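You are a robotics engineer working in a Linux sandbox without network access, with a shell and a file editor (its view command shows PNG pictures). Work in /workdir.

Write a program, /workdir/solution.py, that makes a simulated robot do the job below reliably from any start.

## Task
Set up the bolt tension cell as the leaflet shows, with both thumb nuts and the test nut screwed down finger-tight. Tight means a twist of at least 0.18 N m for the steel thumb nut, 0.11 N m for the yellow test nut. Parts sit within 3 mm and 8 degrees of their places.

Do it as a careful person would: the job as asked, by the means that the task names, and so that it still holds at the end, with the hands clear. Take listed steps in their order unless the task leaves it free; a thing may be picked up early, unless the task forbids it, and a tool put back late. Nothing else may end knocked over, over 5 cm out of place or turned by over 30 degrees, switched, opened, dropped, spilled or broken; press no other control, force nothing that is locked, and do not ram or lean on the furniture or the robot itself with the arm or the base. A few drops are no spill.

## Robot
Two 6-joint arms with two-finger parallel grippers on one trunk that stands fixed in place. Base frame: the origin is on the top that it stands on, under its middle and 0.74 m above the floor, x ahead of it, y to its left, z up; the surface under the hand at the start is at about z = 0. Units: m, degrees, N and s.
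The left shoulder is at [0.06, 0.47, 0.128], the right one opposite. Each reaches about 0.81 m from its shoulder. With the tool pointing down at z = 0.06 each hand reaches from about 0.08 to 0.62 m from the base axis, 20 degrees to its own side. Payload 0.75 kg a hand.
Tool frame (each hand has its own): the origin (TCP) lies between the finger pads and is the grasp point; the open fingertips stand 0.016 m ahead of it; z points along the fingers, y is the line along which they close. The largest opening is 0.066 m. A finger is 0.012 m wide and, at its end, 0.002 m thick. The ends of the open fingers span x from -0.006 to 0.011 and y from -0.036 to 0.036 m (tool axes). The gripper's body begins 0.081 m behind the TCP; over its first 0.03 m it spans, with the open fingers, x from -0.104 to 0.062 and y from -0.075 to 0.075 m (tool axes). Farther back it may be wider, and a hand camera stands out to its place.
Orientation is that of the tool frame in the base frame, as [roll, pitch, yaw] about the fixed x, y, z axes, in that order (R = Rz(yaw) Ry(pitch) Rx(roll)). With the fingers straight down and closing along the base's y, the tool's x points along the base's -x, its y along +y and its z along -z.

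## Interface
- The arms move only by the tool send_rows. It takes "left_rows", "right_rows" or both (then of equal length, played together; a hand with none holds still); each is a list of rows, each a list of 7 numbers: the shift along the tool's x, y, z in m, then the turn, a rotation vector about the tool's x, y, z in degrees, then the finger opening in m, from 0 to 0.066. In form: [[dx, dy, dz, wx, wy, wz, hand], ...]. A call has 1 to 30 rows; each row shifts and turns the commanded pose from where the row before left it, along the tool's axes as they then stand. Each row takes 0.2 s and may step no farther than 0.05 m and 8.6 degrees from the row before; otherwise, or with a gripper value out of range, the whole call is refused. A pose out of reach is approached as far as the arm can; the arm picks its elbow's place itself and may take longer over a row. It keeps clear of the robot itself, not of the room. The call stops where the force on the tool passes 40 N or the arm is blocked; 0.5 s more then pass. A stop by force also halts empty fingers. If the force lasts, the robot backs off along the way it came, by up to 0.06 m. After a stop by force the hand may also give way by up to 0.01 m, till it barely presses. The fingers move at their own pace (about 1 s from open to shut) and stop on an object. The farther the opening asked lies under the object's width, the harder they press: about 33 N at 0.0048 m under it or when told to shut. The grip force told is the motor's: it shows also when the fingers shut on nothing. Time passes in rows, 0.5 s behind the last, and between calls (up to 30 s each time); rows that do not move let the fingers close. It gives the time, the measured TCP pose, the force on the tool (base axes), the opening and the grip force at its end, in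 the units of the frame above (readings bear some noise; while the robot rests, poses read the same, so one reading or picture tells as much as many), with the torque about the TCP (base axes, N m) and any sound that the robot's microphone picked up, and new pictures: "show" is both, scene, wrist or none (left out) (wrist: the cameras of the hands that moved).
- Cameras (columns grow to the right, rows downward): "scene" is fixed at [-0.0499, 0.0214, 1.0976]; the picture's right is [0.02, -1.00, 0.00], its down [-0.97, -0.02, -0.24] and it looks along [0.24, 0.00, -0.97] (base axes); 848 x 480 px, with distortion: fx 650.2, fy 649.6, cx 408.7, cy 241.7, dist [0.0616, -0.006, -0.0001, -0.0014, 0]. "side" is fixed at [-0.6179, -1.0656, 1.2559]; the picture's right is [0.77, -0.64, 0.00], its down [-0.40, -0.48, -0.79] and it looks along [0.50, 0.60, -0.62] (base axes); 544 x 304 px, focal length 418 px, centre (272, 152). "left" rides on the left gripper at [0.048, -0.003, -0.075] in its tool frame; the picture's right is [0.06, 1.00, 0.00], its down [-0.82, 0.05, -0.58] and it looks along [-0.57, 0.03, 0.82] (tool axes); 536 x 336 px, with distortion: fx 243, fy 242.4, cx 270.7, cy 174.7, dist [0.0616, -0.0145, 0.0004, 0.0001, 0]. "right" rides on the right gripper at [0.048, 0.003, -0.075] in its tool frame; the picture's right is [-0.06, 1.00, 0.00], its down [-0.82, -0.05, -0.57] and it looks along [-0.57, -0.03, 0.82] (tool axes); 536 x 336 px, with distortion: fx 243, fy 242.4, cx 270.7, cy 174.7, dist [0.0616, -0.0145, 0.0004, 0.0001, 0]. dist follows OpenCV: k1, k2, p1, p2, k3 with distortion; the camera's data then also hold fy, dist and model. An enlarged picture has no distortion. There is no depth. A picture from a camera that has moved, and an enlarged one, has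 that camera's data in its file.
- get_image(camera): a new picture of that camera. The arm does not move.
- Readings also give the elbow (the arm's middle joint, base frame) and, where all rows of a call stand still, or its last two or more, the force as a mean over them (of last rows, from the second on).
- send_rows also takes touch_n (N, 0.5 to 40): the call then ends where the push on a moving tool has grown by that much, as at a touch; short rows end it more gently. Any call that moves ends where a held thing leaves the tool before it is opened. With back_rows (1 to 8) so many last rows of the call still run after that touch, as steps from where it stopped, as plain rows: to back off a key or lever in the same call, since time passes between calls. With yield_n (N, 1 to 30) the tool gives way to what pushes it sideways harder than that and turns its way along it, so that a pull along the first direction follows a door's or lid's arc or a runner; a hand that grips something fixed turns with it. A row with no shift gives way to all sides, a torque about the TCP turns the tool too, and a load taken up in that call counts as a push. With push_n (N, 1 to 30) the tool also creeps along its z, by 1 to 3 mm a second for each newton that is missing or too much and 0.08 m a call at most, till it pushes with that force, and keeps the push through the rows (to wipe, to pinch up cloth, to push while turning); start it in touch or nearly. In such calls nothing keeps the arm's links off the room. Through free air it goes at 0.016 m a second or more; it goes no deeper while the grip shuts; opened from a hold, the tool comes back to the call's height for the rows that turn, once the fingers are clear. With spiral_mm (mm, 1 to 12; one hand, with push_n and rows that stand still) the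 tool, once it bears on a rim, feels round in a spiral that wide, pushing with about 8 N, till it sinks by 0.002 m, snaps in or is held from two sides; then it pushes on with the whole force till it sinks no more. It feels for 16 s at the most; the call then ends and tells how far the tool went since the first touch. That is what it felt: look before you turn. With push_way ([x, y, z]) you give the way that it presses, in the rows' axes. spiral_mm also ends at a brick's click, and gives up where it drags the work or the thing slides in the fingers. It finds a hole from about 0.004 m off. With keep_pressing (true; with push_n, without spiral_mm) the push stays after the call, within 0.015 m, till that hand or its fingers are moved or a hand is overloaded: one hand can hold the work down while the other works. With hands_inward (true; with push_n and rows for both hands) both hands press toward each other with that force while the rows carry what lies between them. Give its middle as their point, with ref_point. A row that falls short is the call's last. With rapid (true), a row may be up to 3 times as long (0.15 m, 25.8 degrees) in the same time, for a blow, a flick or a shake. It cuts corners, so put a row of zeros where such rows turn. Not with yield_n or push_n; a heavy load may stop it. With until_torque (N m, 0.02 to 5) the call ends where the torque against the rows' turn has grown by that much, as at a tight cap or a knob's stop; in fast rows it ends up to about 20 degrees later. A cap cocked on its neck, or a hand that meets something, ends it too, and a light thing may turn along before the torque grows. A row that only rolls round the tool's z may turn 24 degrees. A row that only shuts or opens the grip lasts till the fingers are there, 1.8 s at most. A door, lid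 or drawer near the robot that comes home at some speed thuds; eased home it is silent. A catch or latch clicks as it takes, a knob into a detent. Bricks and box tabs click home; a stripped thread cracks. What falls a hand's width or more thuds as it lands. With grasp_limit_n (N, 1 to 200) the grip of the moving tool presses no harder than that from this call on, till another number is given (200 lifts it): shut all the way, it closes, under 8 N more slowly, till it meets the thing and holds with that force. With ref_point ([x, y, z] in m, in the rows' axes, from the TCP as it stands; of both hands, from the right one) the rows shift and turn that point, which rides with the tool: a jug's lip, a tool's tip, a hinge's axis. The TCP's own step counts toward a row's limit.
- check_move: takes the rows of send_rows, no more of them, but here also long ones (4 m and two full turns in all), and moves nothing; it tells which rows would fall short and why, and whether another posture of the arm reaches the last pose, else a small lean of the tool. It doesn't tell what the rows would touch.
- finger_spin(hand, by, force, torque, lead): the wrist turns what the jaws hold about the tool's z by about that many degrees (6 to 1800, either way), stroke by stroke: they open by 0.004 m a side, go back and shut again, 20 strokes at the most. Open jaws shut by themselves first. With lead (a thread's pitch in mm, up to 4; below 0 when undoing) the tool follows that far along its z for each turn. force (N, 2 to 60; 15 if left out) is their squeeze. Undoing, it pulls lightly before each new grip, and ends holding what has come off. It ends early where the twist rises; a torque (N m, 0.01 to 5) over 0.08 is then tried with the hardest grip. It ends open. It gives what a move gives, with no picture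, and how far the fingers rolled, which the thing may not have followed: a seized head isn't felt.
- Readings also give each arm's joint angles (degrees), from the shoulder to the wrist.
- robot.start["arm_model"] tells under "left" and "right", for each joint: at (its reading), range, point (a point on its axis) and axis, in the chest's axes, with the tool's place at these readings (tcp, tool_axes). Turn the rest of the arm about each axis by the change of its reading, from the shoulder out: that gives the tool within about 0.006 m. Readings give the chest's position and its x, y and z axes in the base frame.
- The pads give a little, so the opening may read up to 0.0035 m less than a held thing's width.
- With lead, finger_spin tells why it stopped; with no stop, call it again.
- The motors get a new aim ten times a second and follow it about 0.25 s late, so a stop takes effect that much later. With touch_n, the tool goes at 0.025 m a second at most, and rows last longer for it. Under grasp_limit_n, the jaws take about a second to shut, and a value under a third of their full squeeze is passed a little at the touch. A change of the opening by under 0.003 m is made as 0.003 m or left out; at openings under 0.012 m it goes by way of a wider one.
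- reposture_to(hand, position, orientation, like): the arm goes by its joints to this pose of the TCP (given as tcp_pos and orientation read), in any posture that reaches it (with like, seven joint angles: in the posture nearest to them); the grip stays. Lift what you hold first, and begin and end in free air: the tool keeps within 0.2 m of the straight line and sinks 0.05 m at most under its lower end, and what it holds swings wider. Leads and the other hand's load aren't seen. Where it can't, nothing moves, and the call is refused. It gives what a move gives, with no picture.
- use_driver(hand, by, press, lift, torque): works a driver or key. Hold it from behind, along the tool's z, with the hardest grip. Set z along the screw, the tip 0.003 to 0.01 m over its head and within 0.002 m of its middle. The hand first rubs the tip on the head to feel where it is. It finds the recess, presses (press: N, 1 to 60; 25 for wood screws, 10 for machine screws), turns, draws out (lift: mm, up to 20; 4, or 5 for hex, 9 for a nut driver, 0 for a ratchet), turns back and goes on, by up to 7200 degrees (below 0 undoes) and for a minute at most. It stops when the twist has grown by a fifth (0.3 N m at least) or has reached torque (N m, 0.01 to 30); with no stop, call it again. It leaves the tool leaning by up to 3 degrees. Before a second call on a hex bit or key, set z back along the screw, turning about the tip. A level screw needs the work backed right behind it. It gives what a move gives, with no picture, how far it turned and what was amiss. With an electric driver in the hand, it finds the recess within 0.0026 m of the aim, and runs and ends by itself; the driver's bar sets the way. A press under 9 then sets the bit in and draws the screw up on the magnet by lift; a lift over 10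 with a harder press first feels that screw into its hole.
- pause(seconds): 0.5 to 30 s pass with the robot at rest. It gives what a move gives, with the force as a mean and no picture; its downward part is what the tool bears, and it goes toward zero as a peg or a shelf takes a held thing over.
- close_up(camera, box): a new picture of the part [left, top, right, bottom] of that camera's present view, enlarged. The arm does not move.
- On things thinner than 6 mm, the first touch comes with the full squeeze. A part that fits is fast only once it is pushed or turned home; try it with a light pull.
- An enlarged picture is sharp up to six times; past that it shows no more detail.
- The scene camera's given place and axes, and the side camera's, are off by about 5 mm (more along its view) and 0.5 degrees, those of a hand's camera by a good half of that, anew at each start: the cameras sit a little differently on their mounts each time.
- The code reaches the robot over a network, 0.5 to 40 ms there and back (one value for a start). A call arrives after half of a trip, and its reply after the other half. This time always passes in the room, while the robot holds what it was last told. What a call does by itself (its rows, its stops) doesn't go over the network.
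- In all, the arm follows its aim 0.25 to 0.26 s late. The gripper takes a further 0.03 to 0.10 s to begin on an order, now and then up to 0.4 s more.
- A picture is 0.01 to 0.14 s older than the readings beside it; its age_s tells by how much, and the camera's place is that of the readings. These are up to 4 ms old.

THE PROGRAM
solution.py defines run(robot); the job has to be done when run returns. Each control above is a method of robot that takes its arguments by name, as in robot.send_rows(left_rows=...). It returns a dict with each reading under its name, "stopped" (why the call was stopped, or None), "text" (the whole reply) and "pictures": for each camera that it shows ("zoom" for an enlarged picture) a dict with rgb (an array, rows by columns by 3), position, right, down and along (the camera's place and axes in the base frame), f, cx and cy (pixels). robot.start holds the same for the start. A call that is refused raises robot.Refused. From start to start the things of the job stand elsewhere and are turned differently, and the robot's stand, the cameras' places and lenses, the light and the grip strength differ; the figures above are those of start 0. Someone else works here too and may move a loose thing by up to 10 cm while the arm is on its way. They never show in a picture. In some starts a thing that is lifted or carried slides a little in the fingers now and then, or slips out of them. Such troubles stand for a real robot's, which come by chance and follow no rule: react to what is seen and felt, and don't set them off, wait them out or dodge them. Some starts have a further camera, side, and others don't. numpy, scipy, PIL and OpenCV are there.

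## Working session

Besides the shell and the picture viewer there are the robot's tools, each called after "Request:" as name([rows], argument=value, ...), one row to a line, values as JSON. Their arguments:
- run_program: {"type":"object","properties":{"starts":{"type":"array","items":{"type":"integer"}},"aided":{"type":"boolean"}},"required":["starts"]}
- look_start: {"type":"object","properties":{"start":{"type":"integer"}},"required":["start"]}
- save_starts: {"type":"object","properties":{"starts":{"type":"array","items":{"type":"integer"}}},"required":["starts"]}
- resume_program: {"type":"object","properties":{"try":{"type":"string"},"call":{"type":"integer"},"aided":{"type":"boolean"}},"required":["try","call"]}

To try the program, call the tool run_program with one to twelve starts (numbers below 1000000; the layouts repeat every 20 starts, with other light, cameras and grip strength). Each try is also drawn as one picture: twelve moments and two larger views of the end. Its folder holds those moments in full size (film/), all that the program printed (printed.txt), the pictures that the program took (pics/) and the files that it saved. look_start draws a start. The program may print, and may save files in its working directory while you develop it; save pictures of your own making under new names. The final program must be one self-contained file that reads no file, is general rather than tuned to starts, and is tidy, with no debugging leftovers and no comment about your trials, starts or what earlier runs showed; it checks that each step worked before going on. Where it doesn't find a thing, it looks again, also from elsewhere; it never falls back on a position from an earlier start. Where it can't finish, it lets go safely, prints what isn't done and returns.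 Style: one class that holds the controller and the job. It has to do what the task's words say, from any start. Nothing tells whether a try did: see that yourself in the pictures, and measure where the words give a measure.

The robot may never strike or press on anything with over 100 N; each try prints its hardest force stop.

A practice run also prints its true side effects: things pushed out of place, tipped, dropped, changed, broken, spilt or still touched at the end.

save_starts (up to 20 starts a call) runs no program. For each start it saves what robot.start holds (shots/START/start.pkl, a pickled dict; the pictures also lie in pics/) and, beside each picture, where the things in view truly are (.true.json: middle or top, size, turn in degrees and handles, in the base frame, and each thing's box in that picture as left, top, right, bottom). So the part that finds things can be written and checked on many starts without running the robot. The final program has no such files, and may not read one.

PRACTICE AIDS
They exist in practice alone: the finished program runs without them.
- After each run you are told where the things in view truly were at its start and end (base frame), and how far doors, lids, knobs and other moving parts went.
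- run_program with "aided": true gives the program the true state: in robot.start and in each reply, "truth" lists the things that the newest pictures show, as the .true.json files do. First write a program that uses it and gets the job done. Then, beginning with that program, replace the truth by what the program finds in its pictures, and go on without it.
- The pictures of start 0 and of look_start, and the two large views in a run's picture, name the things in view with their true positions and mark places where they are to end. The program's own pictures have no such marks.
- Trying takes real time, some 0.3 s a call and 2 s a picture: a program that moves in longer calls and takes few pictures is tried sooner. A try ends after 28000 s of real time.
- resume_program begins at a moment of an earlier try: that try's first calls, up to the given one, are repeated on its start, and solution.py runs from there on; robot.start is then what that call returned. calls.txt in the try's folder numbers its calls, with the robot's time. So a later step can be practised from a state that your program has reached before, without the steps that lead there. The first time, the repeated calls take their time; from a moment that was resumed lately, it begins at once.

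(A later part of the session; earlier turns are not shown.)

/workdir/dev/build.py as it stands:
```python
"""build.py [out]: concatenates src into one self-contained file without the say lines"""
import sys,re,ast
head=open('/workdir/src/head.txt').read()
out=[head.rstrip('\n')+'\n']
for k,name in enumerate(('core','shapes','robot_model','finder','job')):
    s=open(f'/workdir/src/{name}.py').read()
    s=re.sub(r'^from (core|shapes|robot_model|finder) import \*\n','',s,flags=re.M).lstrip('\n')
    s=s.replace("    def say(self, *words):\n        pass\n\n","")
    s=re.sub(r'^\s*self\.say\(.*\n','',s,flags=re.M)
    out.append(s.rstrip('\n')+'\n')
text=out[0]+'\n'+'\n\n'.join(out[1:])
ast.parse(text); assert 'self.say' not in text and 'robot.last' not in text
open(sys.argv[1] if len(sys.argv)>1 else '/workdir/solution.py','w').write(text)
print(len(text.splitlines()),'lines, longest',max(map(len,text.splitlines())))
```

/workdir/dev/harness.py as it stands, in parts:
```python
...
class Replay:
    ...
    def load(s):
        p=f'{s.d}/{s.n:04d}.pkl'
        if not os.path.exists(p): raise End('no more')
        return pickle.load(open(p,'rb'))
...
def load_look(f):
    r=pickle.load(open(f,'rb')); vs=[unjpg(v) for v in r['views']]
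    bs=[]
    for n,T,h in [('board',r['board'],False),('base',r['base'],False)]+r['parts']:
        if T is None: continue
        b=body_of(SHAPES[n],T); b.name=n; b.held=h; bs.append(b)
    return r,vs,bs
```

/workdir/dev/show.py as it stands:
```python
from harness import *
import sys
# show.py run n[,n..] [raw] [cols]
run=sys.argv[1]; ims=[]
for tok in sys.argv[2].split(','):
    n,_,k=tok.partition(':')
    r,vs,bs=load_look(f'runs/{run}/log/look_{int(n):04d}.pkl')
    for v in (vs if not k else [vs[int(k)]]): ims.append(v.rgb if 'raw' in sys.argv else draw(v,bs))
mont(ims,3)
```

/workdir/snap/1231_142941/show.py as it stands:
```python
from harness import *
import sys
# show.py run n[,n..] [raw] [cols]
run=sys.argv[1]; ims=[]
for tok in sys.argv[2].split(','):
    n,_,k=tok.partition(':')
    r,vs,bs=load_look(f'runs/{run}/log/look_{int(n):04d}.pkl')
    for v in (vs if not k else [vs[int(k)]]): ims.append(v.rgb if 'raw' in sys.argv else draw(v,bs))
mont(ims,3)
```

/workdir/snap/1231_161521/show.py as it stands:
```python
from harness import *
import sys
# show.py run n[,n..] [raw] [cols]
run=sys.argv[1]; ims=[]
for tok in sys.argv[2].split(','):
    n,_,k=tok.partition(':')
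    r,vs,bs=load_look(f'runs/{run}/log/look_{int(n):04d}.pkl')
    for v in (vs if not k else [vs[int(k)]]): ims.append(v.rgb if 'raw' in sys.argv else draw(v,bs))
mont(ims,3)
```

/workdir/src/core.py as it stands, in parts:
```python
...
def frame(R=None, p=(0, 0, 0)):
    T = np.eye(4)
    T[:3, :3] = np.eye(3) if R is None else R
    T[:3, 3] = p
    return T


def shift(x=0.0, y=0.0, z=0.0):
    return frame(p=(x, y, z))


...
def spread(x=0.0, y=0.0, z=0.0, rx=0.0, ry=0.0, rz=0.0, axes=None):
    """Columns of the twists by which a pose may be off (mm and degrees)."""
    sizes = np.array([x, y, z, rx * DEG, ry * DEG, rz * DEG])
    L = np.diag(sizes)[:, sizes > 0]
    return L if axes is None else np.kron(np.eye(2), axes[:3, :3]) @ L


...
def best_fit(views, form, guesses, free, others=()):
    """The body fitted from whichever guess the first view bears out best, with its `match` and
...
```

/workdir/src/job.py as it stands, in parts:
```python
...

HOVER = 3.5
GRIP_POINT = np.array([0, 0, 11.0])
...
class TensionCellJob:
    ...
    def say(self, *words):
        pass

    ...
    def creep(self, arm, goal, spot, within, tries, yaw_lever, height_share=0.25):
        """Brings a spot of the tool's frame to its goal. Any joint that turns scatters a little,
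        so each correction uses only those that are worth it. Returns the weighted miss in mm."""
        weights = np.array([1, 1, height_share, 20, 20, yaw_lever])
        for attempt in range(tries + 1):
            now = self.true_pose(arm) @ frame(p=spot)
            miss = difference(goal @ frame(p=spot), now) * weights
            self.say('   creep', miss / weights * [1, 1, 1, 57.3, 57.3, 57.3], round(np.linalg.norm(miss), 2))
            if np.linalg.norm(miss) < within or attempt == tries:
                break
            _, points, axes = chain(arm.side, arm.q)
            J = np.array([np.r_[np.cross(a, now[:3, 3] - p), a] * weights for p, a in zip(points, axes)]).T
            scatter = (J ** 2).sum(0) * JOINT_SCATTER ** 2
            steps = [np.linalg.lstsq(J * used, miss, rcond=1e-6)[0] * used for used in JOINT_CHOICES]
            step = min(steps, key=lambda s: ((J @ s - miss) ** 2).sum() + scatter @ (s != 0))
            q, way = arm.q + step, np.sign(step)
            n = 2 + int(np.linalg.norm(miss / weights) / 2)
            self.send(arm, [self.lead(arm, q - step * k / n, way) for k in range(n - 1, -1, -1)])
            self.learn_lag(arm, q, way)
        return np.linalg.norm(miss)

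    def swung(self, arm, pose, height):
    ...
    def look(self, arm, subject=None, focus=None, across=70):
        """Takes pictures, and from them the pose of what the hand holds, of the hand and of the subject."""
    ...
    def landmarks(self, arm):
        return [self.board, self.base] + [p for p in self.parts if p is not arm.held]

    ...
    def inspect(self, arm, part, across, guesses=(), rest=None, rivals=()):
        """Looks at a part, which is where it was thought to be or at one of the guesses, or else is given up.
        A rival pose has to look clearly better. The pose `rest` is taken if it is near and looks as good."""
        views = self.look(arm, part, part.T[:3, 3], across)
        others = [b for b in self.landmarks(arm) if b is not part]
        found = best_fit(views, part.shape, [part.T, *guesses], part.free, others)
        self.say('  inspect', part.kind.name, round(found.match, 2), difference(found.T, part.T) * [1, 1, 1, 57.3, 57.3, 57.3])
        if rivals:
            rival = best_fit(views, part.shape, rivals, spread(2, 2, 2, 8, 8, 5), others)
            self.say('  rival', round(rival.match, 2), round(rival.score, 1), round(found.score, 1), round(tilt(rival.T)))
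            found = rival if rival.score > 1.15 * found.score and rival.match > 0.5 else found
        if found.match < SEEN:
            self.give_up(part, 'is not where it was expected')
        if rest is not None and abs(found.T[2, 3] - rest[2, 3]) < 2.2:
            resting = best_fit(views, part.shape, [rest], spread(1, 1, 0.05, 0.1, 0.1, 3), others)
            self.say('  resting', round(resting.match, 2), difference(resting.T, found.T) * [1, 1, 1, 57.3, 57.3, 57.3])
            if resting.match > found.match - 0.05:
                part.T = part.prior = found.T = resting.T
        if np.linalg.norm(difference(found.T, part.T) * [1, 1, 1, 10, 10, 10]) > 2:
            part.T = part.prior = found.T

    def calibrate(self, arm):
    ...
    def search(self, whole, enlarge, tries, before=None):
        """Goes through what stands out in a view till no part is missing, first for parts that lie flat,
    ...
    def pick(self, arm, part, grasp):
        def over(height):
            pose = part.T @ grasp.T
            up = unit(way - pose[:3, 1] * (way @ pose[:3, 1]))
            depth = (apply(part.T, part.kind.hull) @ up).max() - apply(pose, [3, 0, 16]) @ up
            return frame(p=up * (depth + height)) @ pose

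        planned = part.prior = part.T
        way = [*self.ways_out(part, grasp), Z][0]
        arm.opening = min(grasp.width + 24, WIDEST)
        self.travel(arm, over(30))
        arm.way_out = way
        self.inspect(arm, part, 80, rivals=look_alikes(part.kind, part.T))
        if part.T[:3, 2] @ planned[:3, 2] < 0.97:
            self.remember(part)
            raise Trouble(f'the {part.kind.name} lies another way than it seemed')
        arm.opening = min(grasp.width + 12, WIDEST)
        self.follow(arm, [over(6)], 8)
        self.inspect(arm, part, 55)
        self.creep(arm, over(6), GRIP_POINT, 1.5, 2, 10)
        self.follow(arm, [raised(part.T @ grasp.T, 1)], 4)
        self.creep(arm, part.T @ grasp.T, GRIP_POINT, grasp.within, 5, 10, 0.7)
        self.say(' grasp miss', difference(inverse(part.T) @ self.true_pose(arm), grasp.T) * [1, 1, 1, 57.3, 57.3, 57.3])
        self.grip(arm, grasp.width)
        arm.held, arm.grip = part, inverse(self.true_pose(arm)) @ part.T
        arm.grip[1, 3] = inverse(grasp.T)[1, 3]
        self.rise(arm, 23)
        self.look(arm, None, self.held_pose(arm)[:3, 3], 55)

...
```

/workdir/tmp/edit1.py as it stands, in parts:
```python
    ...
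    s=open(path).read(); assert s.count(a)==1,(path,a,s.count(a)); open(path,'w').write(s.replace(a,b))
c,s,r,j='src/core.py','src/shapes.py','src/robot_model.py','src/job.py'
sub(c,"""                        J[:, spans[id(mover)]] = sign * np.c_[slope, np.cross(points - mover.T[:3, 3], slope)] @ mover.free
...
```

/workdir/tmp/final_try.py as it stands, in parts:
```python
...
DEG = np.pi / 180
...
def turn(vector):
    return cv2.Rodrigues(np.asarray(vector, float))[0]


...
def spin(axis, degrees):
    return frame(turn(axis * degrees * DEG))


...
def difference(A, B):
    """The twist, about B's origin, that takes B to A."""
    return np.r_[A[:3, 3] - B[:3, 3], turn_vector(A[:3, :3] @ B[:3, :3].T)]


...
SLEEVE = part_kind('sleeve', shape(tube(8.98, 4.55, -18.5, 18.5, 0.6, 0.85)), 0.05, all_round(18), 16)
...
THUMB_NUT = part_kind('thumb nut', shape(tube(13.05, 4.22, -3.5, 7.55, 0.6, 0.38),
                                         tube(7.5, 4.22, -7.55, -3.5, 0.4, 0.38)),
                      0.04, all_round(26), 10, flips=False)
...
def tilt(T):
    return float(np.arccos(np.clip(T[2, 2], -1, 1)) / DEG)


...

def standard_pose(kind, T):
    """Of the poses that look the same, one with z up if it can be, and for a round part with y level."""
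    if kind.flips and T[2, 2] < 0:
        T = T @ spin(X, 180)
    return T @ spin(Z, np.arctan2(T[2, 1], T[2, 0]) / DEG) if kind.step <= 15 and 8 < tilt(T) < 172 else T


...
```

View /workdir/tmp/a.png

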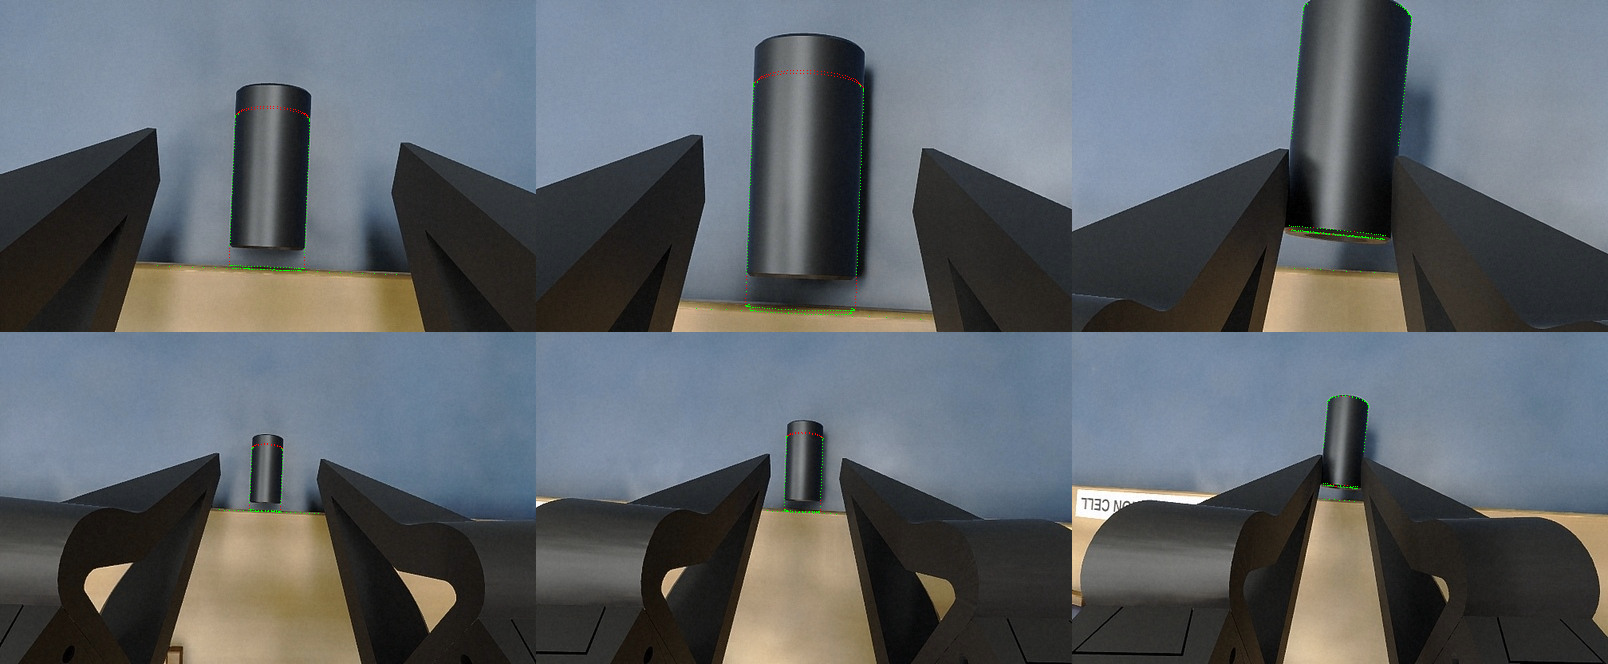

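```bash
cd /workdir; for f in runs/028_start*/say.txt; do grep -B1 " rival " $f | awk -v f=$f '/inspect/{k=$3" "$4; m=$0} /rival/{ if ($4>0.97*$5) print f, k, $0}'; done | cut -c1-150; echo; awk '/checkpoint thumb nut/{n++} n>=1' runs/028_start174/say.txt | grep -B32 -m1 "!! recover" | cut -c1-170; echo;  awk '/checkpoint thumb nut/{n++} n>=1' runs/028_start173/say.txt | grep -B22 -m1 "!! recover" | cut -c1-170
```

```text
runs/028_start168/say.txt holder 0.84 [74]   rival 0.84 17.6 17.6 0
runs/028_start168/say.txt sleeve 0.65 [174]   rival 0.66 8.8 8.6 90
runs/028_start170/say.txt holder 0.76 [68]   rival 0.76 15.4 15.4 0
runs/028_start170/say.txt plate 0.79 [214]   rival 0.79 18.3 18.3 0
runs/028_start170/say.txt washer 0.79 [560]   rival 0.8 13.6 13.2 1
runs/028_start170/say.txt test nut [585]   rival 0.82 12.5 12.5 0
runs/028_start171/say.txt holder 0.84 [67]   rival 0.84 17.8 17.8 0
runs/028_start171/say.txt ring 0.85 [129]   rival 0.84 22.4 22.9 0
runs/028_start171/say.txt thumb nut [393]   rival 0.77 12.5 12.4 0
runs/028_start171/say.txt washer 0.81 [578]   rival 0.83 14.2 13.6 2
runs/028_start172/say.txt holder 0.82 [88]   rival 0.82 17.0 17.0 0
runs/028_start172/say.txt washer 0.75 [527]   rival 0.75 12.3 12.2 1
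runs/028_start172/say.txt test nut [555]   rival 0.73 10.4 10.4 0
runs/028_start173/say.txt holder 0.73 [67]   rival 0.73 14.1 14.1 0
runs/028_start173/say.txt holder 0.72 [92]   rival 0.72 13.5 13.6 3
runs/028_start173/say.txt plate 0.79 [246]   rival 0.79 17.7 17.7 0
runs/028_start173/say.txt test nut [612]   rival 0.81 12.2 12.3 1
runs/028_start174/say.txt holder 0.72 [83]   rival 0.72 14.0 14.0 0
runs/028_start174/say.txt holder 0.73 [110]   rival 0.73 14.4 14.4 0
runs/028_start174/say.txt washer 0.86 [598]   rival 0.85 14.7 14.9 0
runs/028_start174/say.txt test nut [633]   rival 0.76 10.9 10.9 0
runs/028_start174/say.txt test nut [658]   rival 0.81 12.1 12.1 1
runs/028_start175/say.txt holder 0.73 [65]   rival 0.82 12.3 12.4 90
runs/028_start175/say.txt holder 0.7 [90]   rival 0.7 13.3 13.3 0
runs/028_start175/say.txt washer 0.84 [528]   rival 0.83 14.3 14.5 3
runs/028_start175/say.txt test nut [576]   rival 0.69 9.7 9.7 1
runs/028_start176/say.txt holder 0.71 [83]   rival 0.71 13.6 13.6 0
runs/028_start176/say.txt ring -0.0 [137]   rival 0.02 -8.5 -9.5 19
runs/028_start176/say.txt ring 0.83 [155]   rival 0.83 22.0 22.2 0
runs/028_start176/say.txt bush 0.66 [519]   rival 0.66 8.4 8.3 4
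runs/028_start176/say.txt test nut [594]   rival 0.81 12.2 12.2 0
runs/028_start177/say.txt holder 0.84 [93]   rival 0.84 17.9 17.9 0
runs/028_start177/say.txt ring 0.88 [157]   rival 0.88 23.6 23.6 0
runs/028_start177/say.txt washer 0.8 [623]   rival 0.8 13.3 13.2 1
runs/028_start177/say.txt test nut [677]   rival 0.79 11.6 11.6 0
runs/028_start178/say.txt holder 0.75 [73]   rival 0.75 14.8 14.8 0
runs/028_start178/say.txt washer 0.85 [606]   rival 0.83 14.3 14.4 3
runs/028_start178/say.txt test nut [662]   rival 0.63 8.3 8.2 0
runs/028_start179/say.txt holder 0.75 [64]   rival 0.75 14.8 14.8 0
runs/028_start179/say.txt washer 0.86 [604]   rival 0.84 14.6 14.8 3
runs/028_start179/say.txt test nut [646]   rival 0.66 7.7 7.4 95
runs/028_start179/say.txt test nut [670]   rival 0.68 9.4 9.4 0
runs/028_start188/say.txt holder 0.86 [65]   rival 0.86 18.1 18.1 0
runs/028_start188/say.txt sleeve 0.5 [185]   rival 0.68 9.2 4.9 90

[410]   held 0.6 [ 0.14  0.01 -0.17 -0.04  0.34  0.01]
[410]   look right 0.71 1086 [-0.17  0.55 -0.13 -0.28 -0.13 -0.16] [0.14 0.14 0.17 0.07 0.08 0.05]
[410]    creep [ 2.2   1.5   1.39  0.41  0.33 -0.51] 2.69
[410]    creep [ 2.2   1.5   1.39  0.41  0.33 -0.51] 2.69
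[411]    creep [ 1.36  0.48  2.3  -0.05  1.22  1.16] 1.61
[412]    creep [1.89 1.06 2.4  0.18 1.49 4.15] 2.32
[413]    creep [1.87 0.57 4.62 0.17 1.85 3.98] 2.37
[414]    creep [1.4  1.18 1.19 1.02 1.9  2.21] 2.0
[416]   held 0.59 [ 1.08  0.01  0.28  0.21 -1.83 -0.01]
[416]   look right 0.73 1051 [ 0.32  0.37  0.37 -0.11  0.03  0.04] [0.13 0.14 0.17 0.07 0.08 0.05]
[416]    creep [0.38 0.44 1.11 2.   0.24 2.18] 0.96
[416]    creep [0.38 0.44 1.11 2.   0.24 2.18] 0.96
[417]    creep [ 1.51  0.87  2.25  2.25  0.22 -0.95] 1.99
[418]    creep [1.51 0.79 2.35 0.97 1.34 0.59] 1.89
[419]    creep [1.53 0.75 2.3  1.05 1.82 3.18] 1.95
[420]    creep [ 1.89 -1.04  0.85  0.72  2.25  4.66] 2.33
[422]   held 0.64 [ 1.86 -0.02  0.03 -0.16 -5.77 -0.09]
[422]   look right 0.75 1250 [ 0.25  0.36 -0.28 -0.07  0.02 -0.03] [0.08 0.12 0.12 0.07 0.05 0.04]
[422]    creep [ 0.76 -1.8   1.18  4.15 -2.44  4.73] 2.6
[422]    creep [ 0.76 -1.8   1.18  4.15 -2.44  4.73] 2.6
[423]    creep [ 0.39 -0.49  4.46  0.36  0.24  0.57] 1.29
[424]    creep [ 1.9  -1.31 -0.71 -0.54  0.13  4.72] 2.33
[425]    creep [ 2.34  0.25 -0.25 -0.12  0.48  6.18] 2.39
[426]    creep [ 1.98 -0.3  -0.48 -0.05  0.94  5.49] 2.06
[428]   held 0.65 [-0.14  0.   -0.05 -0.   -0.01  0.  ]
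[428]   look right 0.82 1278 [ 0.85  0.25  0.24 -0.04  0.08  0.07] [0.13 0.13 0.13 0.07 0.08 0.04]
[428]    creep [ 1.43 -0.11 -0.77 -0.12  0.79  5.36] 1.5
[428]    creep [ 1.43 -0.11 -0.77 -0.12  0.79  5.36] 1.5
[429]    creep [2.11 0.71 1.97 0.58 1.29 2.  ] 2.33
[430]    creep [ 1.98 -0.23  1.38 -0.11  1.42  6.33] 2.11
[431]    creep [ 2.03 -2.02  0.98 -0.63  1.78  8.16] 2.98
[432]    creep [ 1.44 -1.73  2.48 -1.13  1.95 13.7 ] 2.56
[432] !! recover  None

[400]    creep [-1.59  0.99 -0.05 -1.01  0.02  0.13] 1.91
[401]    creep [-1.16  1.85  0.09 -0.16  0.26  0.35] 2.19
[402]    creep [-0.44  0.8   0.23 -0.72 -0.01  0.33] 0.97
[403]    creep [-0.41  0.88  0.24 -0.81 -0.07  0.33] 1.02
[404]    creep [-0.66  0.9   0.25 -1.04 -0.12  0.23] 1.19
[404]  grasp miss [ 0.71 -1.08 -0.25  1.03  0.14 -0.23]
[405]  width 24.400000000000002 26
[408]   held 0.71 [ 0.2  -0.1   0.08 -0.42 -0.22  0.01]
[408]   look right 0.86 105 [ 0.23  0.06 -0.14  0.1   0.01 -0.03] [0.21 0.26 0.27 0.12 0.11 0.11]
[412]   held 0.64 [-0.18  0.04  0.28  0.07 -0.34 -0.  ]
[412]   look right 0.77 1586 [ 0.6   0.42 -0.02 -0.06 -0.25  0.06] [0.12 0.14 0.15 0.07 0.07 0.04]
[415]   held 0.61 [ 0.03  0.   -0.03 -0.1   0.21 -0.  ]
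[415]   look right 0.73 1250 [ 0.23  0.25  0.09 -0.08  0.02  0.01] [0.12 0.13 0.14 0.07 0.08 0.05]
[415]    creep [ 1.9   1.57  0.79  0.15 -0.11  0.04] 2.48
[415]    creep [ 1.9   1.57  0.79  0.15 -0.11  0.04] 2.48
[416]    creep [ 0.03  0.98  1.3  -0.08  0.36  0.42] 1.04
[417]    creep [ 0.56 -0.12 -0.24 -0.59  0.35  0.5 ] 0.62
[418]    creep [ 1.63  1.68  3.42 -0.42  0.4  -1.2 ] 2.5
[419]    creep [ 1.11  1.42  1.26 -1.09  1.01  1.16] 1.9
[421]   held 0.61 [ 2.08  0.01  0.94 -0.34 -0.64 -0.03]
[421]   look right 0.73 1289 [-0.42  0.63 -0.49 -0.08 -0.12 -0.03] [0.08 0.11 0.12 0.07 0.05 0.04]
[421]    creep [-0.17 -0.08  2.66 -0.39  0.73  1.18] 0.75
[421] !! recover  None
```

```bash
cd /workdir; cat > tmp/t31.py <<'E'
from harness import *
for run,ns,T0 in (('028_start188',(185,188),[155.81,88.27,8.98]),('028_start168',(174,177),[161.3,91.74,8.93])):
  for n in ns:
    r,vs,bs=load_look(f'runs/{run}/log/look_{n:04d}.pkl')
    s=[b for b in bs if b.name=='sleeve' and b.T[1,3]>0][0]; others=[b for b in bs if b is not s]
    free=spread(1.5,1.5,1.5,3,3,2)
    R=np.array([[0,0,1.],[0,-1,0],[1,0,0]])
    for name,g in [('fitted',s.T)]+[(f'prior{d:+d}',shift(d)@frame(R,T0)) for d in (-4,-2,0,1,2,3)]:
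        f=best_fit(vs,s.shape,[g],free,others); print(run,n,name,f.T[:3,3],round(f.match,2),round(f.score,1))
E
./py tmp/t31.py
```

```text
028_start188 185 fitted [161.12  88.52   8.06] 0.5 4.8
028_start188 185 prior-4 [156.16  88.54   9.9 ] 0.66 8.7
028_start188 185 prior-2 [156.16  88.54   9.91] 0.66 8.7
028_start188 185 prior+0 [156.16  88.54   9.92] 0.66 8.7
028_start188 185 prior+1 [156.16  88.54   9.93] 0.66 8.7
028_start188 185 prior+2 [156.16  88.54   9.92] 0.66 8.7
028_start188 185 prior+3 [161.12  88.52   8.13] 0.5 4.8
028_start188 188 fitted [161.07  88.57   9.69] 0.55 6.9
028_start188 188 prior-4 [155.4   88.82  10.42] 0.68 10.7
028_start188 188 prior-2 [155.4   88.82  10.42] 0.68 10.7
028_start188 188 prior+0 [155.4   88.82  10.42] 0.68 10.7
028_start188 188 prior+1 [155.4   88.82  10.42] 0.68 10.7
028_start188 188 prior+2 [160.77  88.53   9.55] 0.46 4.6
028_start188 188 prior+3 [160.84  88.54   9.58] 0.49 5.3
028_start168 174 fitted [161.34  91.66   9.92] 0.64 8.4
028_start168 174 prior-4 [161.34  91.66   9.9 ] 0.65 8.5
028_start168 174 prior-2 [161.34  91.66   9.89] 0.65 8.5
028_start168 174 prior+0 [161.34  91.66   9.91] 0.65 8.5
028_start168 174 prior+1 [161.34  91.66   9.91] 0.65 8.5
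028_start168 174 prior+2 [161.34  91.66   9.91] 0.65 8.5
028_start168 174 prior+3 [166.38  91.71   8.14] 0.54 5.9
028_start168 177 fitted [161.97  91.69   9.55] 0.69 11.0
028_start168 177 prior-4 [161.96  91.69   9.51] 0.69 10.9
028_start168 177 prior-2 [161.97  91.69   9.54] 0.69 10.9
028_start168 177 prior+0 [161.97  91.69   9.55] 0.69 11.0
028_start168 177 prior+1 [161.97  91.69   9.55] 0.69 11.0
028_start168 177 prior+2 [161.97  91.69   9.55] 0.69 11.0
028_start168 177 prior+3 [166.93  91.72   8.24] 0.5 5.6
```

```bash
cd /workdir; cat > tmp/t32.py <<'E'
from harness import *
for run,ns in (('028_start174',range(408,433)),('028_start173',range(413,422))):
  print(run)
  for n in ns:
    c=pickle.load(open(f'runs/{run}/log/{n:04d}.pkl','rb'))
    if c[0]=='send_rows':
        r=c[2]; print(n,len(c[1]['right_rows']),np.array(r['right_tcp_pos'])*1000,r['right_joint angles'],r['right_contact_force'],r['right_moment'],r['right_grip_width'])
E
./py tmp/t32.py; ./py dev/show.py 028_start174 410:1,416:1,422:1,428:1
```

```text
028_start174
408 8 [303.4  10.4 114.7] [61.1, 40.0, 0.0, 51.2, 5.5, 88.9, -154.9] [4.8, 7.4, 0.2] [-0.14, 0.02, -0.02] 0.0245
411 3 [304.   11.2 113.7] [61.2, 39.4, 0.0, 52.3, 5.0, 87.5, -153.2] [2.0, 3.5, -0.2] [0.0, 0.05, 0.02] 0.0245
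412 3 [303.4  10.6 113.5] [61.4, 39.4, 0.0, 52.4, 4.7, 87.5, -149.9] [-1.2, -3.3, -2.6] [0.09, -0.06, -0.01] 0.0245
413 3 [303.3  11.1 111.2] [61.6, 39.4, 0.0, 52.8, 4.4, 87.0, -149.9] [1.5, 3.3, -0.9] [-0.03, 0.03, -0.01] 0.0245
414 4 [303.6  10.7 114.4] [61.7, 40.1, 0.0, 51.0, 3.9, 88.9, -151.6] [-3.0, -7.1, -2.0] [0.09, -0.06, -0.01] 0.0245
417 2 [302.4  10.4 113.2] [61.8, 40.0, 0.0, 51.4, 3.8, 88.7, -154.6] [5.0, 7.4, -0.9] [-0.01, -0.02, 0.01] 0.0245
418 3 [302.1  10.1 113.1] [62.0, 38.2, 0.0, 54.6, 3.4, 85.6, -152.7] [5.0, 10.2, 0.1] [-0.03, 0.03, 0.0] 0.0245
419 3 [301.9  10.1 113. ] [62.2, 38.1, 0.0, 54.7, 2.9, 85.5, -149.9] [-3.2, -4.6, -2.9] [0.09, 0.02, -0.02] 0.0245
420 3 [301.4  11.7 114.4] [62.4, 38.1, 0.0, 54.5, 2.7, 85.4, -148.2] [-1.1, -2.2, -0.8] [-0.14, 0.06, 0.05] 0.0245
423 3 [301.4   9.1 111.1] [62.5, 33.4, 0.0, 63.5, 2.0, 76.3, -151.7] [8.1, 17.0, -2.4] [-0.08, 0.06, -0.17] 0.0245
424 4 [299.8   9.7 116.3] [62.7, 32.8, 0.0, 63.7, 2.1, 76.2, -147.3] [3.1, 4.3, -0.6] [0.08, -0.05, 0.03] 0.0245
425 3 [299.1   8.3 115.6] [62.9, 32.8, 0.0, 63.8, 1.4, 76.5, -145.6] [-1.2, -2.9, -2.0] [0.09, -0.02, -0.05] 0.0245
426 3 [299.3   8.8 115.7] [63.1, 32.8, 0.0, 63.8, 1.0, 76.3, -146.1] [2.5, 2.1, 0.2] [-0.12, 0.08, -0.01] 0.0245
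429 2 [298.5   8.1 112.8] [63.3, 32.8, 0.0, 64.3, 0.6, 76.0, -149.2] [2.1, 4.3, 0.8] [-0.09, 0.02, -0.01] 0.0245
430 3 [298.5   8.9 113.3] [63.5, 32.7, 0.0, 64.3, 0.2, 75.7, -144.5] [1.8, 3.9, -1.0] [-0.06, 0.09, 0.02] 0.0245
431 3 [298.3  10.5 113.6] [63.7, 32.7, 0.0, 64.3, -0.2, 75.4, -142.3] [-1.7, -3.0, -2.6] [0.14, -0.01, 0.0] 0.0245
432 3 [298.7  10.2 111.9] [63.8, 32.7, 0.0, 64.6, -0.7, 75.0, -136.6] [1.8, 3.4, 1.2] [-0.1, 0.05, -0.02] 0.0245
028_start173
413 8 [304.1 -88.4 115.7] [56.8, 19.7, 0.0, 84.8, 1.3, 74.0, -161.5] [0.5, 1.0, 1.1] [-0.13, 0.04, 0.0] 0.0244
416 3 [305.8 -87.9 115.2] [56.8, 19.7, 0.0, 84.9, 1.0, 73.4, -161.0] [0.8, 2.0, 0.1] [-0.08, 0.07, -0.03] 0.0244
417 2 [305.3 -87.  116.8] [56.8, 19.4, 0.0, 85.1, 1.3, 73.1, -161.0] [1.9, 4.8, 0.3] [-0.11, 0.05, -0.01] 0.0244
418 2 [304.2 -88.7 113.1] [56.8, 19.4, 0.0, 85.9, 1.2, 72.5, -162.7] [1.2, 3.9, -0.4] [0.04, 0.05, 0.0] 0.0244
419 4 [304.5 -88.7 115.3] [56.9, 18.6, 0.0, 86.6, 1.1, 71.6, -160.2] [1.5, 2.1, -0.9] [0.0, 0.06, -0.02] 0.0244
```

View /workdir/tmp/a.png

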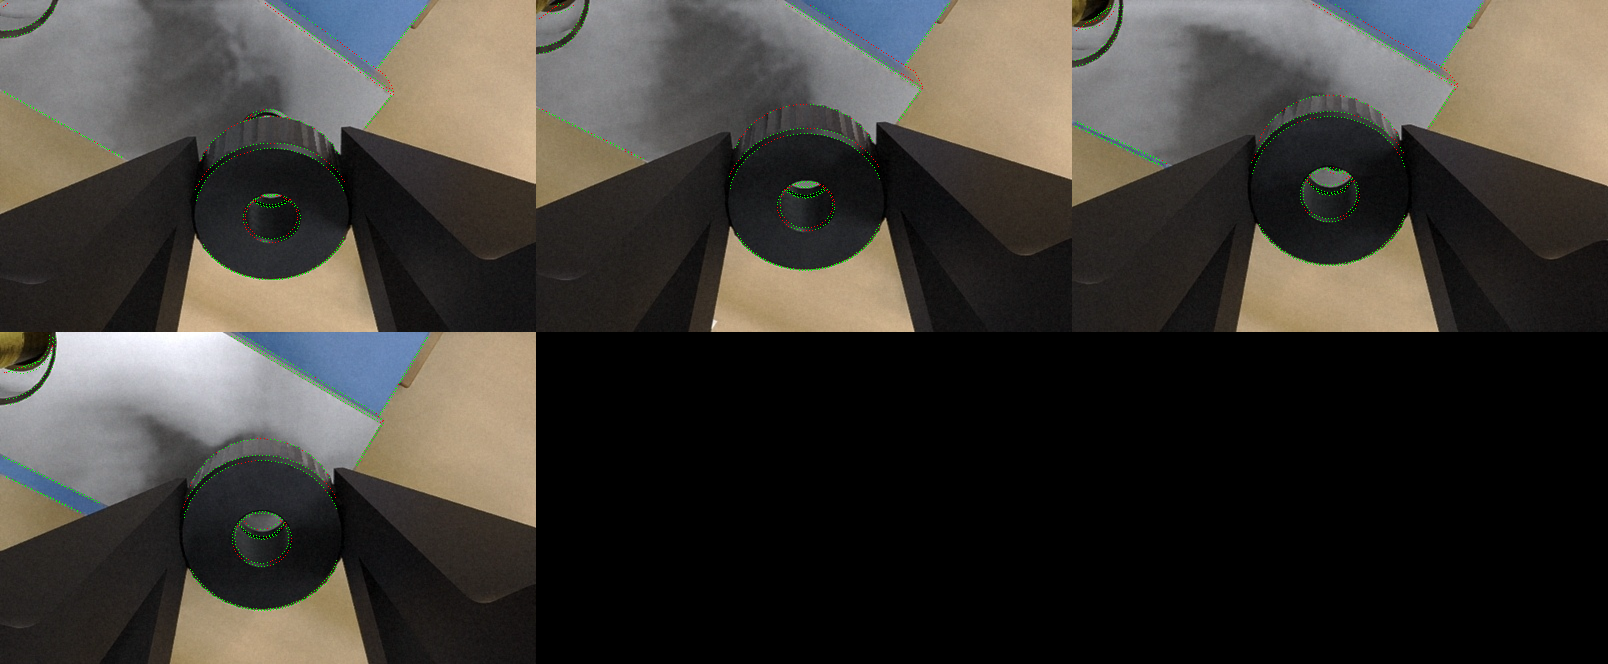

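```bash
cd /workdir; cat > tmp/t33.py <<'E'
import re,glob,numpy as np,sys
worst=[];fin=[];cnt=[]
for f in sorted(glob.glob(f'runs/{sys.argv[1]}_start*/say.txt')):
    cur=None;plan=''
    for l in open(f):
        if '] plan ' in l: plan=l.split('] ',1)[1][:28]
        if ' width ' in l and 'direct' in plan: cur=[]; plan_=plan; plan=''
        m=re.search(r'creep \[(.*)\] (\S+)',l)
        if cur is not None and m:
            v=[float(x) for x in m.group(1).split()]+[float(m.group(2))]
            if not cur or v!=cur[-1]: cur.append(v)
        if cur and re.search('dipped|twisted|recover',l):
            c=np.array(cur); worst.append(c[:,2].max()); fin.append(c[-1,-1]); cnt.append(len(c))
            if c[:,2].max()>3.3: print(f[5:17],plan_,len(c),c[:,2].max(),c[-1,-1],l.split()[1])
            cur=None
worst=np.array(worst);print(len(worst),np.percentile(worst,[50,75,90,95,100]),'final',np.percentile(fin,[50,90,100]),'n',np.percentile(cnt,[50,90,100]))
E
./py tmp/t33.py 028
```

```text
028_start171 plan plate direct right 0.13 16 4.29 0.86 dipped
028_start171 plan bush direct left 0.61 [ 20 4.18 2.2 dipped
028_start172 plan thumb nut direct right  20 4.03 1.01 twisted
028_start173 plan thumb nut direct right  6 3.42 0.75 !!
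028_start174 plan thumb nut direct right  20 4.62 2.56 !!
028_start175 plan ring direct left 0.87 [ 10 3.57 0.57 dipped
028_start177 plan ring direct left 0.43 [ 6 4.2 0.55 dipped
028_start177 plan thumb nut direct right  20 3.61 0.9 twisted
123 [0.92  1.905 2.882 3.555 4.62 ] final [0.58 0.84 2.56] n [ 4.  13.4 20. ]
```

```bash
cd /workdir; rm -rf src_old6; cp -r src src_old6; cat > tmp/edit2.py <<'E'
def sub(path, a, b):
    s=open(path).read(); assert s.count(a)==1,(path,a,s.count(a)); open(path,'w').write(s.replace(a,b))
f,j='src/finder.py','src/job.py'
sub(f,'''def standard_pose(kind, T):''','''def spun_like(kind, T, other):
    """The pose turned about its z to be most like another, if the part is round and so shows no such turn."""
    M = T[:3, :3].T @ other[:3, :3]
    return T @ spin(Z, np.arctan2(M[1, 0] - M[0, 1], M[0, 0] + M[1, 1]) / DEG) if kind.step <= 15 else T


def standard_pose(kind, T):''')
sub(j,'HOVER = 3.5','HOVER = 5.5')
sub(j,'''        views = self.look(arm, part, part.T[:3, 3], across)
        others = [b for b in self.landmarks(arm) if b is not part]
        found = best_fit(views, part.shape, [part.T, *guesses], part.free, others)
''','''        expected = part.T
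        views = self.look(arm, part, expected[:3, 3], across)
        others = [b for b in self.landmarks(arm) if b is not part]
        found = best_fit(views, part.shape, [part.T, expected, *guesses], part.free, others)
''')
sub(j,'''            part.T = part.prior = found.T

''','''            part.T = part.prior = found.T
        part.T, part.prior = (spun_like(part.kind, T, expected) for T in (part.T, part.prior))

''')
sub(j,"if part.T[:3, 2] @ planned[:3, 2] < 0.97:","if np.linalg.norm(difference(part.T, planned)[3:]) > 14 * DEG:")
sub(j,'''        so each correction uses only those that are worth it. Returns the weighted miss in mm."""
        weights = np.array([1, 1, height_share, 20, 20, yaw_lever])
''','''        so each correction uses only those that are worth it. A hand that stays far off is blocked,
        and is pushed no further. Returns the weighted miss in mm."""
        weights, size = np.array([1, 1, height_share, 20, 20, yaw_lever]), np.inf
''')
sub(j,'''            if np.linalg.norm(miss) < within or attempt == tries:
''','''            before, size = size, np.linalg.norm(miss)
            if size < within or size > max(4, 0.8 * before) or attempt == tries:
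''')
sub(j,'''        return np.linalg.norm(miss)
''','''        return size
''')
E
python3 tmp/edit2.py; ./py dev/build.py tmp/final_try.py; python3 dev/lint.py tmp/final_try.py; diff final_027.py tmp/final_try.py
cat > tmp/t34.py <<'E'
from harness import *
R=np.array([[0,0,1.],[0,-1,0],[1,0,0]]); T=frame(R,[1,2,3])
print(difference(spun_like(SLEEVE,T@spin(Z,37),T),T), difference(spun_like(SLEEVE,spin(Y,10)@T@spin(Z,-120),T),T)*K, tilt(spun_like(THUMB_NUT,spin(X,180),np.eye(4))))
E
./py tmp/t34.py
# how often would the blocked rule have cut a creep in run 028?
cat > tmp/t35.py <<'E'
import re,glob
for f in sorted(glob.glob('runs/028_start*/say.txt')):
    last=None
    for l in open(f):
        m=re.search(r'\[(\d+)\] +creep \[(.*)\] (\S+)',l)
        if m:
            s=float(m.group(3))
            if last and last[0]!=m.group(1) and s>max(4,.8*last[1]): print(f[5:17],last,l.strip())
            last=(m.group(1),s)
        else: last=None
E
./py tmp/t35.py
```

```text
1861 lines, longest 120
unused top {'run'}
unused methods []
unused methods ['__init__']
attrs never read {None}
871a872,877
> def spun_like(kind, T, other):
>     """The pose turned about its z to be most like another, if the part is round and so shows no such turn."""
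>     M = T[:3, :3].T @ other[:3, :3]
>     return T @ spin(Z, np.arctan2(M[1, 0] - M[0, 1], M[0, 0] + M[1, 1]) / DEG) if kind.step <= 15 else T
> 
> 
881c887
< HOVER = 3.5
---
> HOVER = 5.5
1009,1010c1015,1017
<         so each correction uses only those that are worth it. Returns the weighted miss in mm."""
<         weights = np.array([1, 1, height_share, 20, 20, yaw_lever])
---
>         so each correction uses only those that are worth it. A hand that stays far off is blocked,
>         and is pushed no further. Returns the weighted miss in mm."""
>         weights, size = np.array([1, 1, height_share, 20, 20, yaw_lever]), np.inf
1014c1021,1022
<             if np.linalg.norm(miss) < within or attempt == tries:
---
>             before, size = size, np.linalg.norm(miss)
>             if size < within or size > max(4, 0.8 * before) or attempt == tries:
1025c1033
<         return np.linalg.norm(miss)
---
>         return size
1212c1220,1221
<         views = self.look(arm, part, part.T[:3, 3], across)
---
>         expected = part.T
>         views = self.look(arm, part, expected[:3, 3], across)
1214c1223
<         found = best_fit(views, part.shape, [part.T, *guesses], part.free, others)
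---
>         found = best_fit(views, part.shape, [part.T, expected, *guesses], part.free, others)
1225a1235
>         part.T, part.prior = (spun_like(part.kind, T, expected) for T in (part.T, part.prior))
1548c1558
<         if part.T[:3, 2] @ planned[:3, 2] < 0.97:
---
>         if np.linalg.norm(difference(part.T, planned)[3:]) > 14 * DEG:
[0. 0. 0. 0. 0. 0.] [ 0.51  0.   -0.22  0.   10.   -0.  ] 180.0
028_start174 ('393', 0.69) [394]    creep [ 2.59  4.2   2.54  0.58 -0.16 -0.51] 5.25
028_start175 ('629', 10.51) [630]    creep [ 0.92  8.85  0.11  3.8  -1.38  0.47] 9.01
028_start178 ('526', 1.84) [527]    creep [-5.54  1.08 -0.78  0.29  0.33  5.25] 5.65
028_start188 ('189', 0.54) [190]    creep [-0.79 -1.62 -7.21 -0.25 -0.06 -0.44] 5.36
028_start188 ('190', 5.36) [191]    creep [-0.8  -1.18 -7.25 -0.22 -0.27 -0.69] 5.28
028_start188 ('191', 5.28) [192]    creep [-1.   -0.62 -7.65  0.02 -0.74 -0.8 ] 5.49
028_start188 ('192', 5.49) [193]    creep [-1.07 -0.58 -7.73  0.07 -1.26 -0.9 ] 5.56
028_start188 ('193', 5.56) [194]    creep [-1.09 -0.45 -7.76  0.21 -1.39 -1.02] 5.58
028_start188 ('194', 5.58) [195]    creep [-1.19 -0.22 -7.9   0.33 -1.62 -1.12] 5.7
```

```bash
cd /workdir; grep -E "^\[(39[0-9])\]" runs/028_start174/say.txt | cut -c1-150; echo; grep -E "^\[6(1[5-9]|2[0-9]|3[0-9]|4[0-5])\]" runs/028_start175/say.txt | cut -c1-150; echo; grep -E "^\[5(1[5-9]|2[0-9]|3[0-5])\]" runs/028_start178/say.txt | cut -c1-150
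```

```text
[392]   look right 0.68 969 [-0.   -0.06  0.15  0.18 -0.06  0.04] [0.1  0.56 0.17 0.15 0.16 0.07]
[392]   inspect thumb nut 0.62 [ 0.   -0.   -0.01 -0.05 -0.11 -0.01]
[392]    creep [ 1.26  1.85  2.27  0.05  0.24 -0.1 ] 2.31
[393]    creep [ 0.03  0.31  1.86 -0.43  1.08 -0.05] 0.69
[394]    creep [ 2.59  4.2   2.54  0.58 -0.16 -0.51] 5.25
[395]    creep [ 0.19 -0.39  0.69 -0.89  0.79 -0.11] 0.77
[396]    creep [ 1.    0.99  2.19 -0.7   1.01  0.38] 2.12
[397]    creep [ 0.69 -0.12  1.53 -0.98  1.51 -0.24] 1.42
[398]    creep [ 1.82  0.51  1.69 -1.08  1.7   0.74] 2.34
[399]    creep [ 2.75  1.1   0.97 -1.55  0.78 -0.58] 3.1
[399]  grasp miss [-2.94 -1.31 -0.96  1.53 -0.82  0.57]

[618]   look right 0.81 3070 [-0.24  0.41  0.22 -0.24 -0.4   0.07] [0.1  0.14 0.1  0.06 0.05 0.03]
[618]   inspect test nut 0.76 [ 0.01  0.01 -0.01  0.02 -0.06  0.  ]
[621]   look right 0.78 3019 [-0.3   0.09 -0.02 -0.03 -0.05 -0.06] [0.07 0.11 0.08 0.06 0.04 0.03]
[621]   inspect test nut 0.75 [-0.   -0.   -0.01 -0.01 -0.04  0.  ]
[621]  nut [-0.38  0.24  7.73]
[621]    creep [ 0.03  0.2  -0.08 -0.01  0.23  0.06] 0.22
[622]  width 17.0 18
[624]   twisted to 140 asked 300 False 0.04
[629]   look right 0.78 2912 [-0.05 -0.64 -0.27 -0.07 -0.1  -0.1 ] [0.09 0.12 0.1  0.06 0.04 0.04]
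[629]   inspect test nut 0.78 [-0.   -0.    0.01 -0.04  0.04  0.03]
[629]  nut [-0.12 -0.2   6.13]
[629]    creep [-0.54  0.38  0.79 -0.3  -0.03 60.03] 10.51
[630]    creep [ 0.92  8.85  0.11  3.8  -1.38  0.47] 9.01
[631]    creep [ 0.92 -0.36 -0.59  1.3  -1.32 -0.35] 1.24
[632]    creep [-0.89  0.02 -0.7   1.45 -0.84 -0.88] 1.15
[633]  width 17.0 18
[635]   twisted to 140 asked 301 False 0.04
[640]   look right 0.76 2936 [-0.24  0.1   0.16 -0.02 -0.32  0.16] [0.07 0.12 0.1  0.06 0.04 0.04]
[640]   inspect test nut 0.69 [0.   0.   0.   0.   0.01 0.01]
[640]  nut [-0.23 -0.17  4.73]
[640]    creep [-0.25 -1.92 -1.06  1.21 -0.58  1.51] 2.11
[641]    creep [-0.19 -0.59 -0.02  0.32  0.1  -0.31] 0.64
[642]  width 17.0 18
[644]   twisted to 139 asked 300 False 0.03

[517]   held 0.76 [ 0.01  0.    0.01  0.03  0.01 -0.02]
[517]   look left 0.81 1907 [-0.1  -0.26 -0.46 -0.05  0.06 -0.01] [0.11 0.16 0.11 0.07 0.05 0.04]
[517]    creep [-2.65 -0.   -1.07  0.13 -0.05 -0.11] 2.66
[517]    creep [-2.65 -0.   -1.07  0.13 -0.05 -0.11] 2.66
[518]    creep [-1.41 -3.26 -0.83 -0.36 -0.7   1.71] 3.57
[519]    creep [-1.23 -0.04 -0.74  0.29 -0.68  4.74] 1.3
[520]    creep [-2.89 -1.41 -0.97  0.54 -1.34  2.48] 3.27
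[521]    creep [-1.78 -3.26  1.91  0.08 -1.45  7.66] 3.8
[523]   held 0.77 [-0.   -0.01  0.01 -0.    0.04 -0.  ]
[523]   look left 0.82 1909 [-0.14 -0.12 -0.05  0.07  0.08  0.02] [0.11 0.15 0.1  0.06 0.05 0.04]
[523]    creep [-1.66 -3.78  1.82 -0.12 -1.57  7.61] 4.21
[523]    creep [-1.66 -3.78  1.82 -0.12 -1.57  7.61] 4.21
[524]    creep [-2.41 -1.68 -0.78  0.66 -1.43 10.61] 3.05
[525]    creep [-1.09 -1.09  0.85  0.76 -1.94 12.42] 1.83
[526]    creep [-1.03 -1.   -0.88  1.11 -2.13 14.39] 1.84
[527]    creep [-5.54  1.08 -0.78  0.29  0.33  5.25] 5.65
[529]   held 0.78 [ 0.03  0.01 -0.07  0.02  0.01  0.  ]
[529]   look left 0.81 1928 [-0.23 -0.2   0.08 -0.08 -0.07  0.  ] [0.11 0.15 0.1  0.06 0.05 0.04]
[529]    creep [-5.57  1.45 -0.98  0.35  0.39  5.25] 5.77
[529]    creep [-5.57  1.45 -0.98  0.35  0.39  5.25] 5.77
[530]    creep [-0.57 -1.88 -0.74 -0.25 -1.05  5.97] 2.03
[531]    creep [-1.17 -1.51 -1.39  0.03 -1.19  7.34] 2.02
[532]    creep [-0.74 -1.4   0.17 -0.24 -1.12 11.19] 1.73
[533]    creep [-0.07 -1.38 -0.13 -0.22 -0.89 14.96] 1.62
[535]   held 0.76 [ 0.    0.   -0.02 -0.01 -0.06  0.  ]
[535]   look left 0.84 1779 [-0.33 -0.21 -0.03  0.14  0.01  0.02] [0.12 0.14 0.09 0.05 0.05 0.04]
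[535]    creep [ 0.02 -1.3  -0.19 -0.37 -0.91 14.94] 1.56
[535]    creep [ 0.02 -1.3  -0.19 -0.37 -0.91 14.94] 1.56
```

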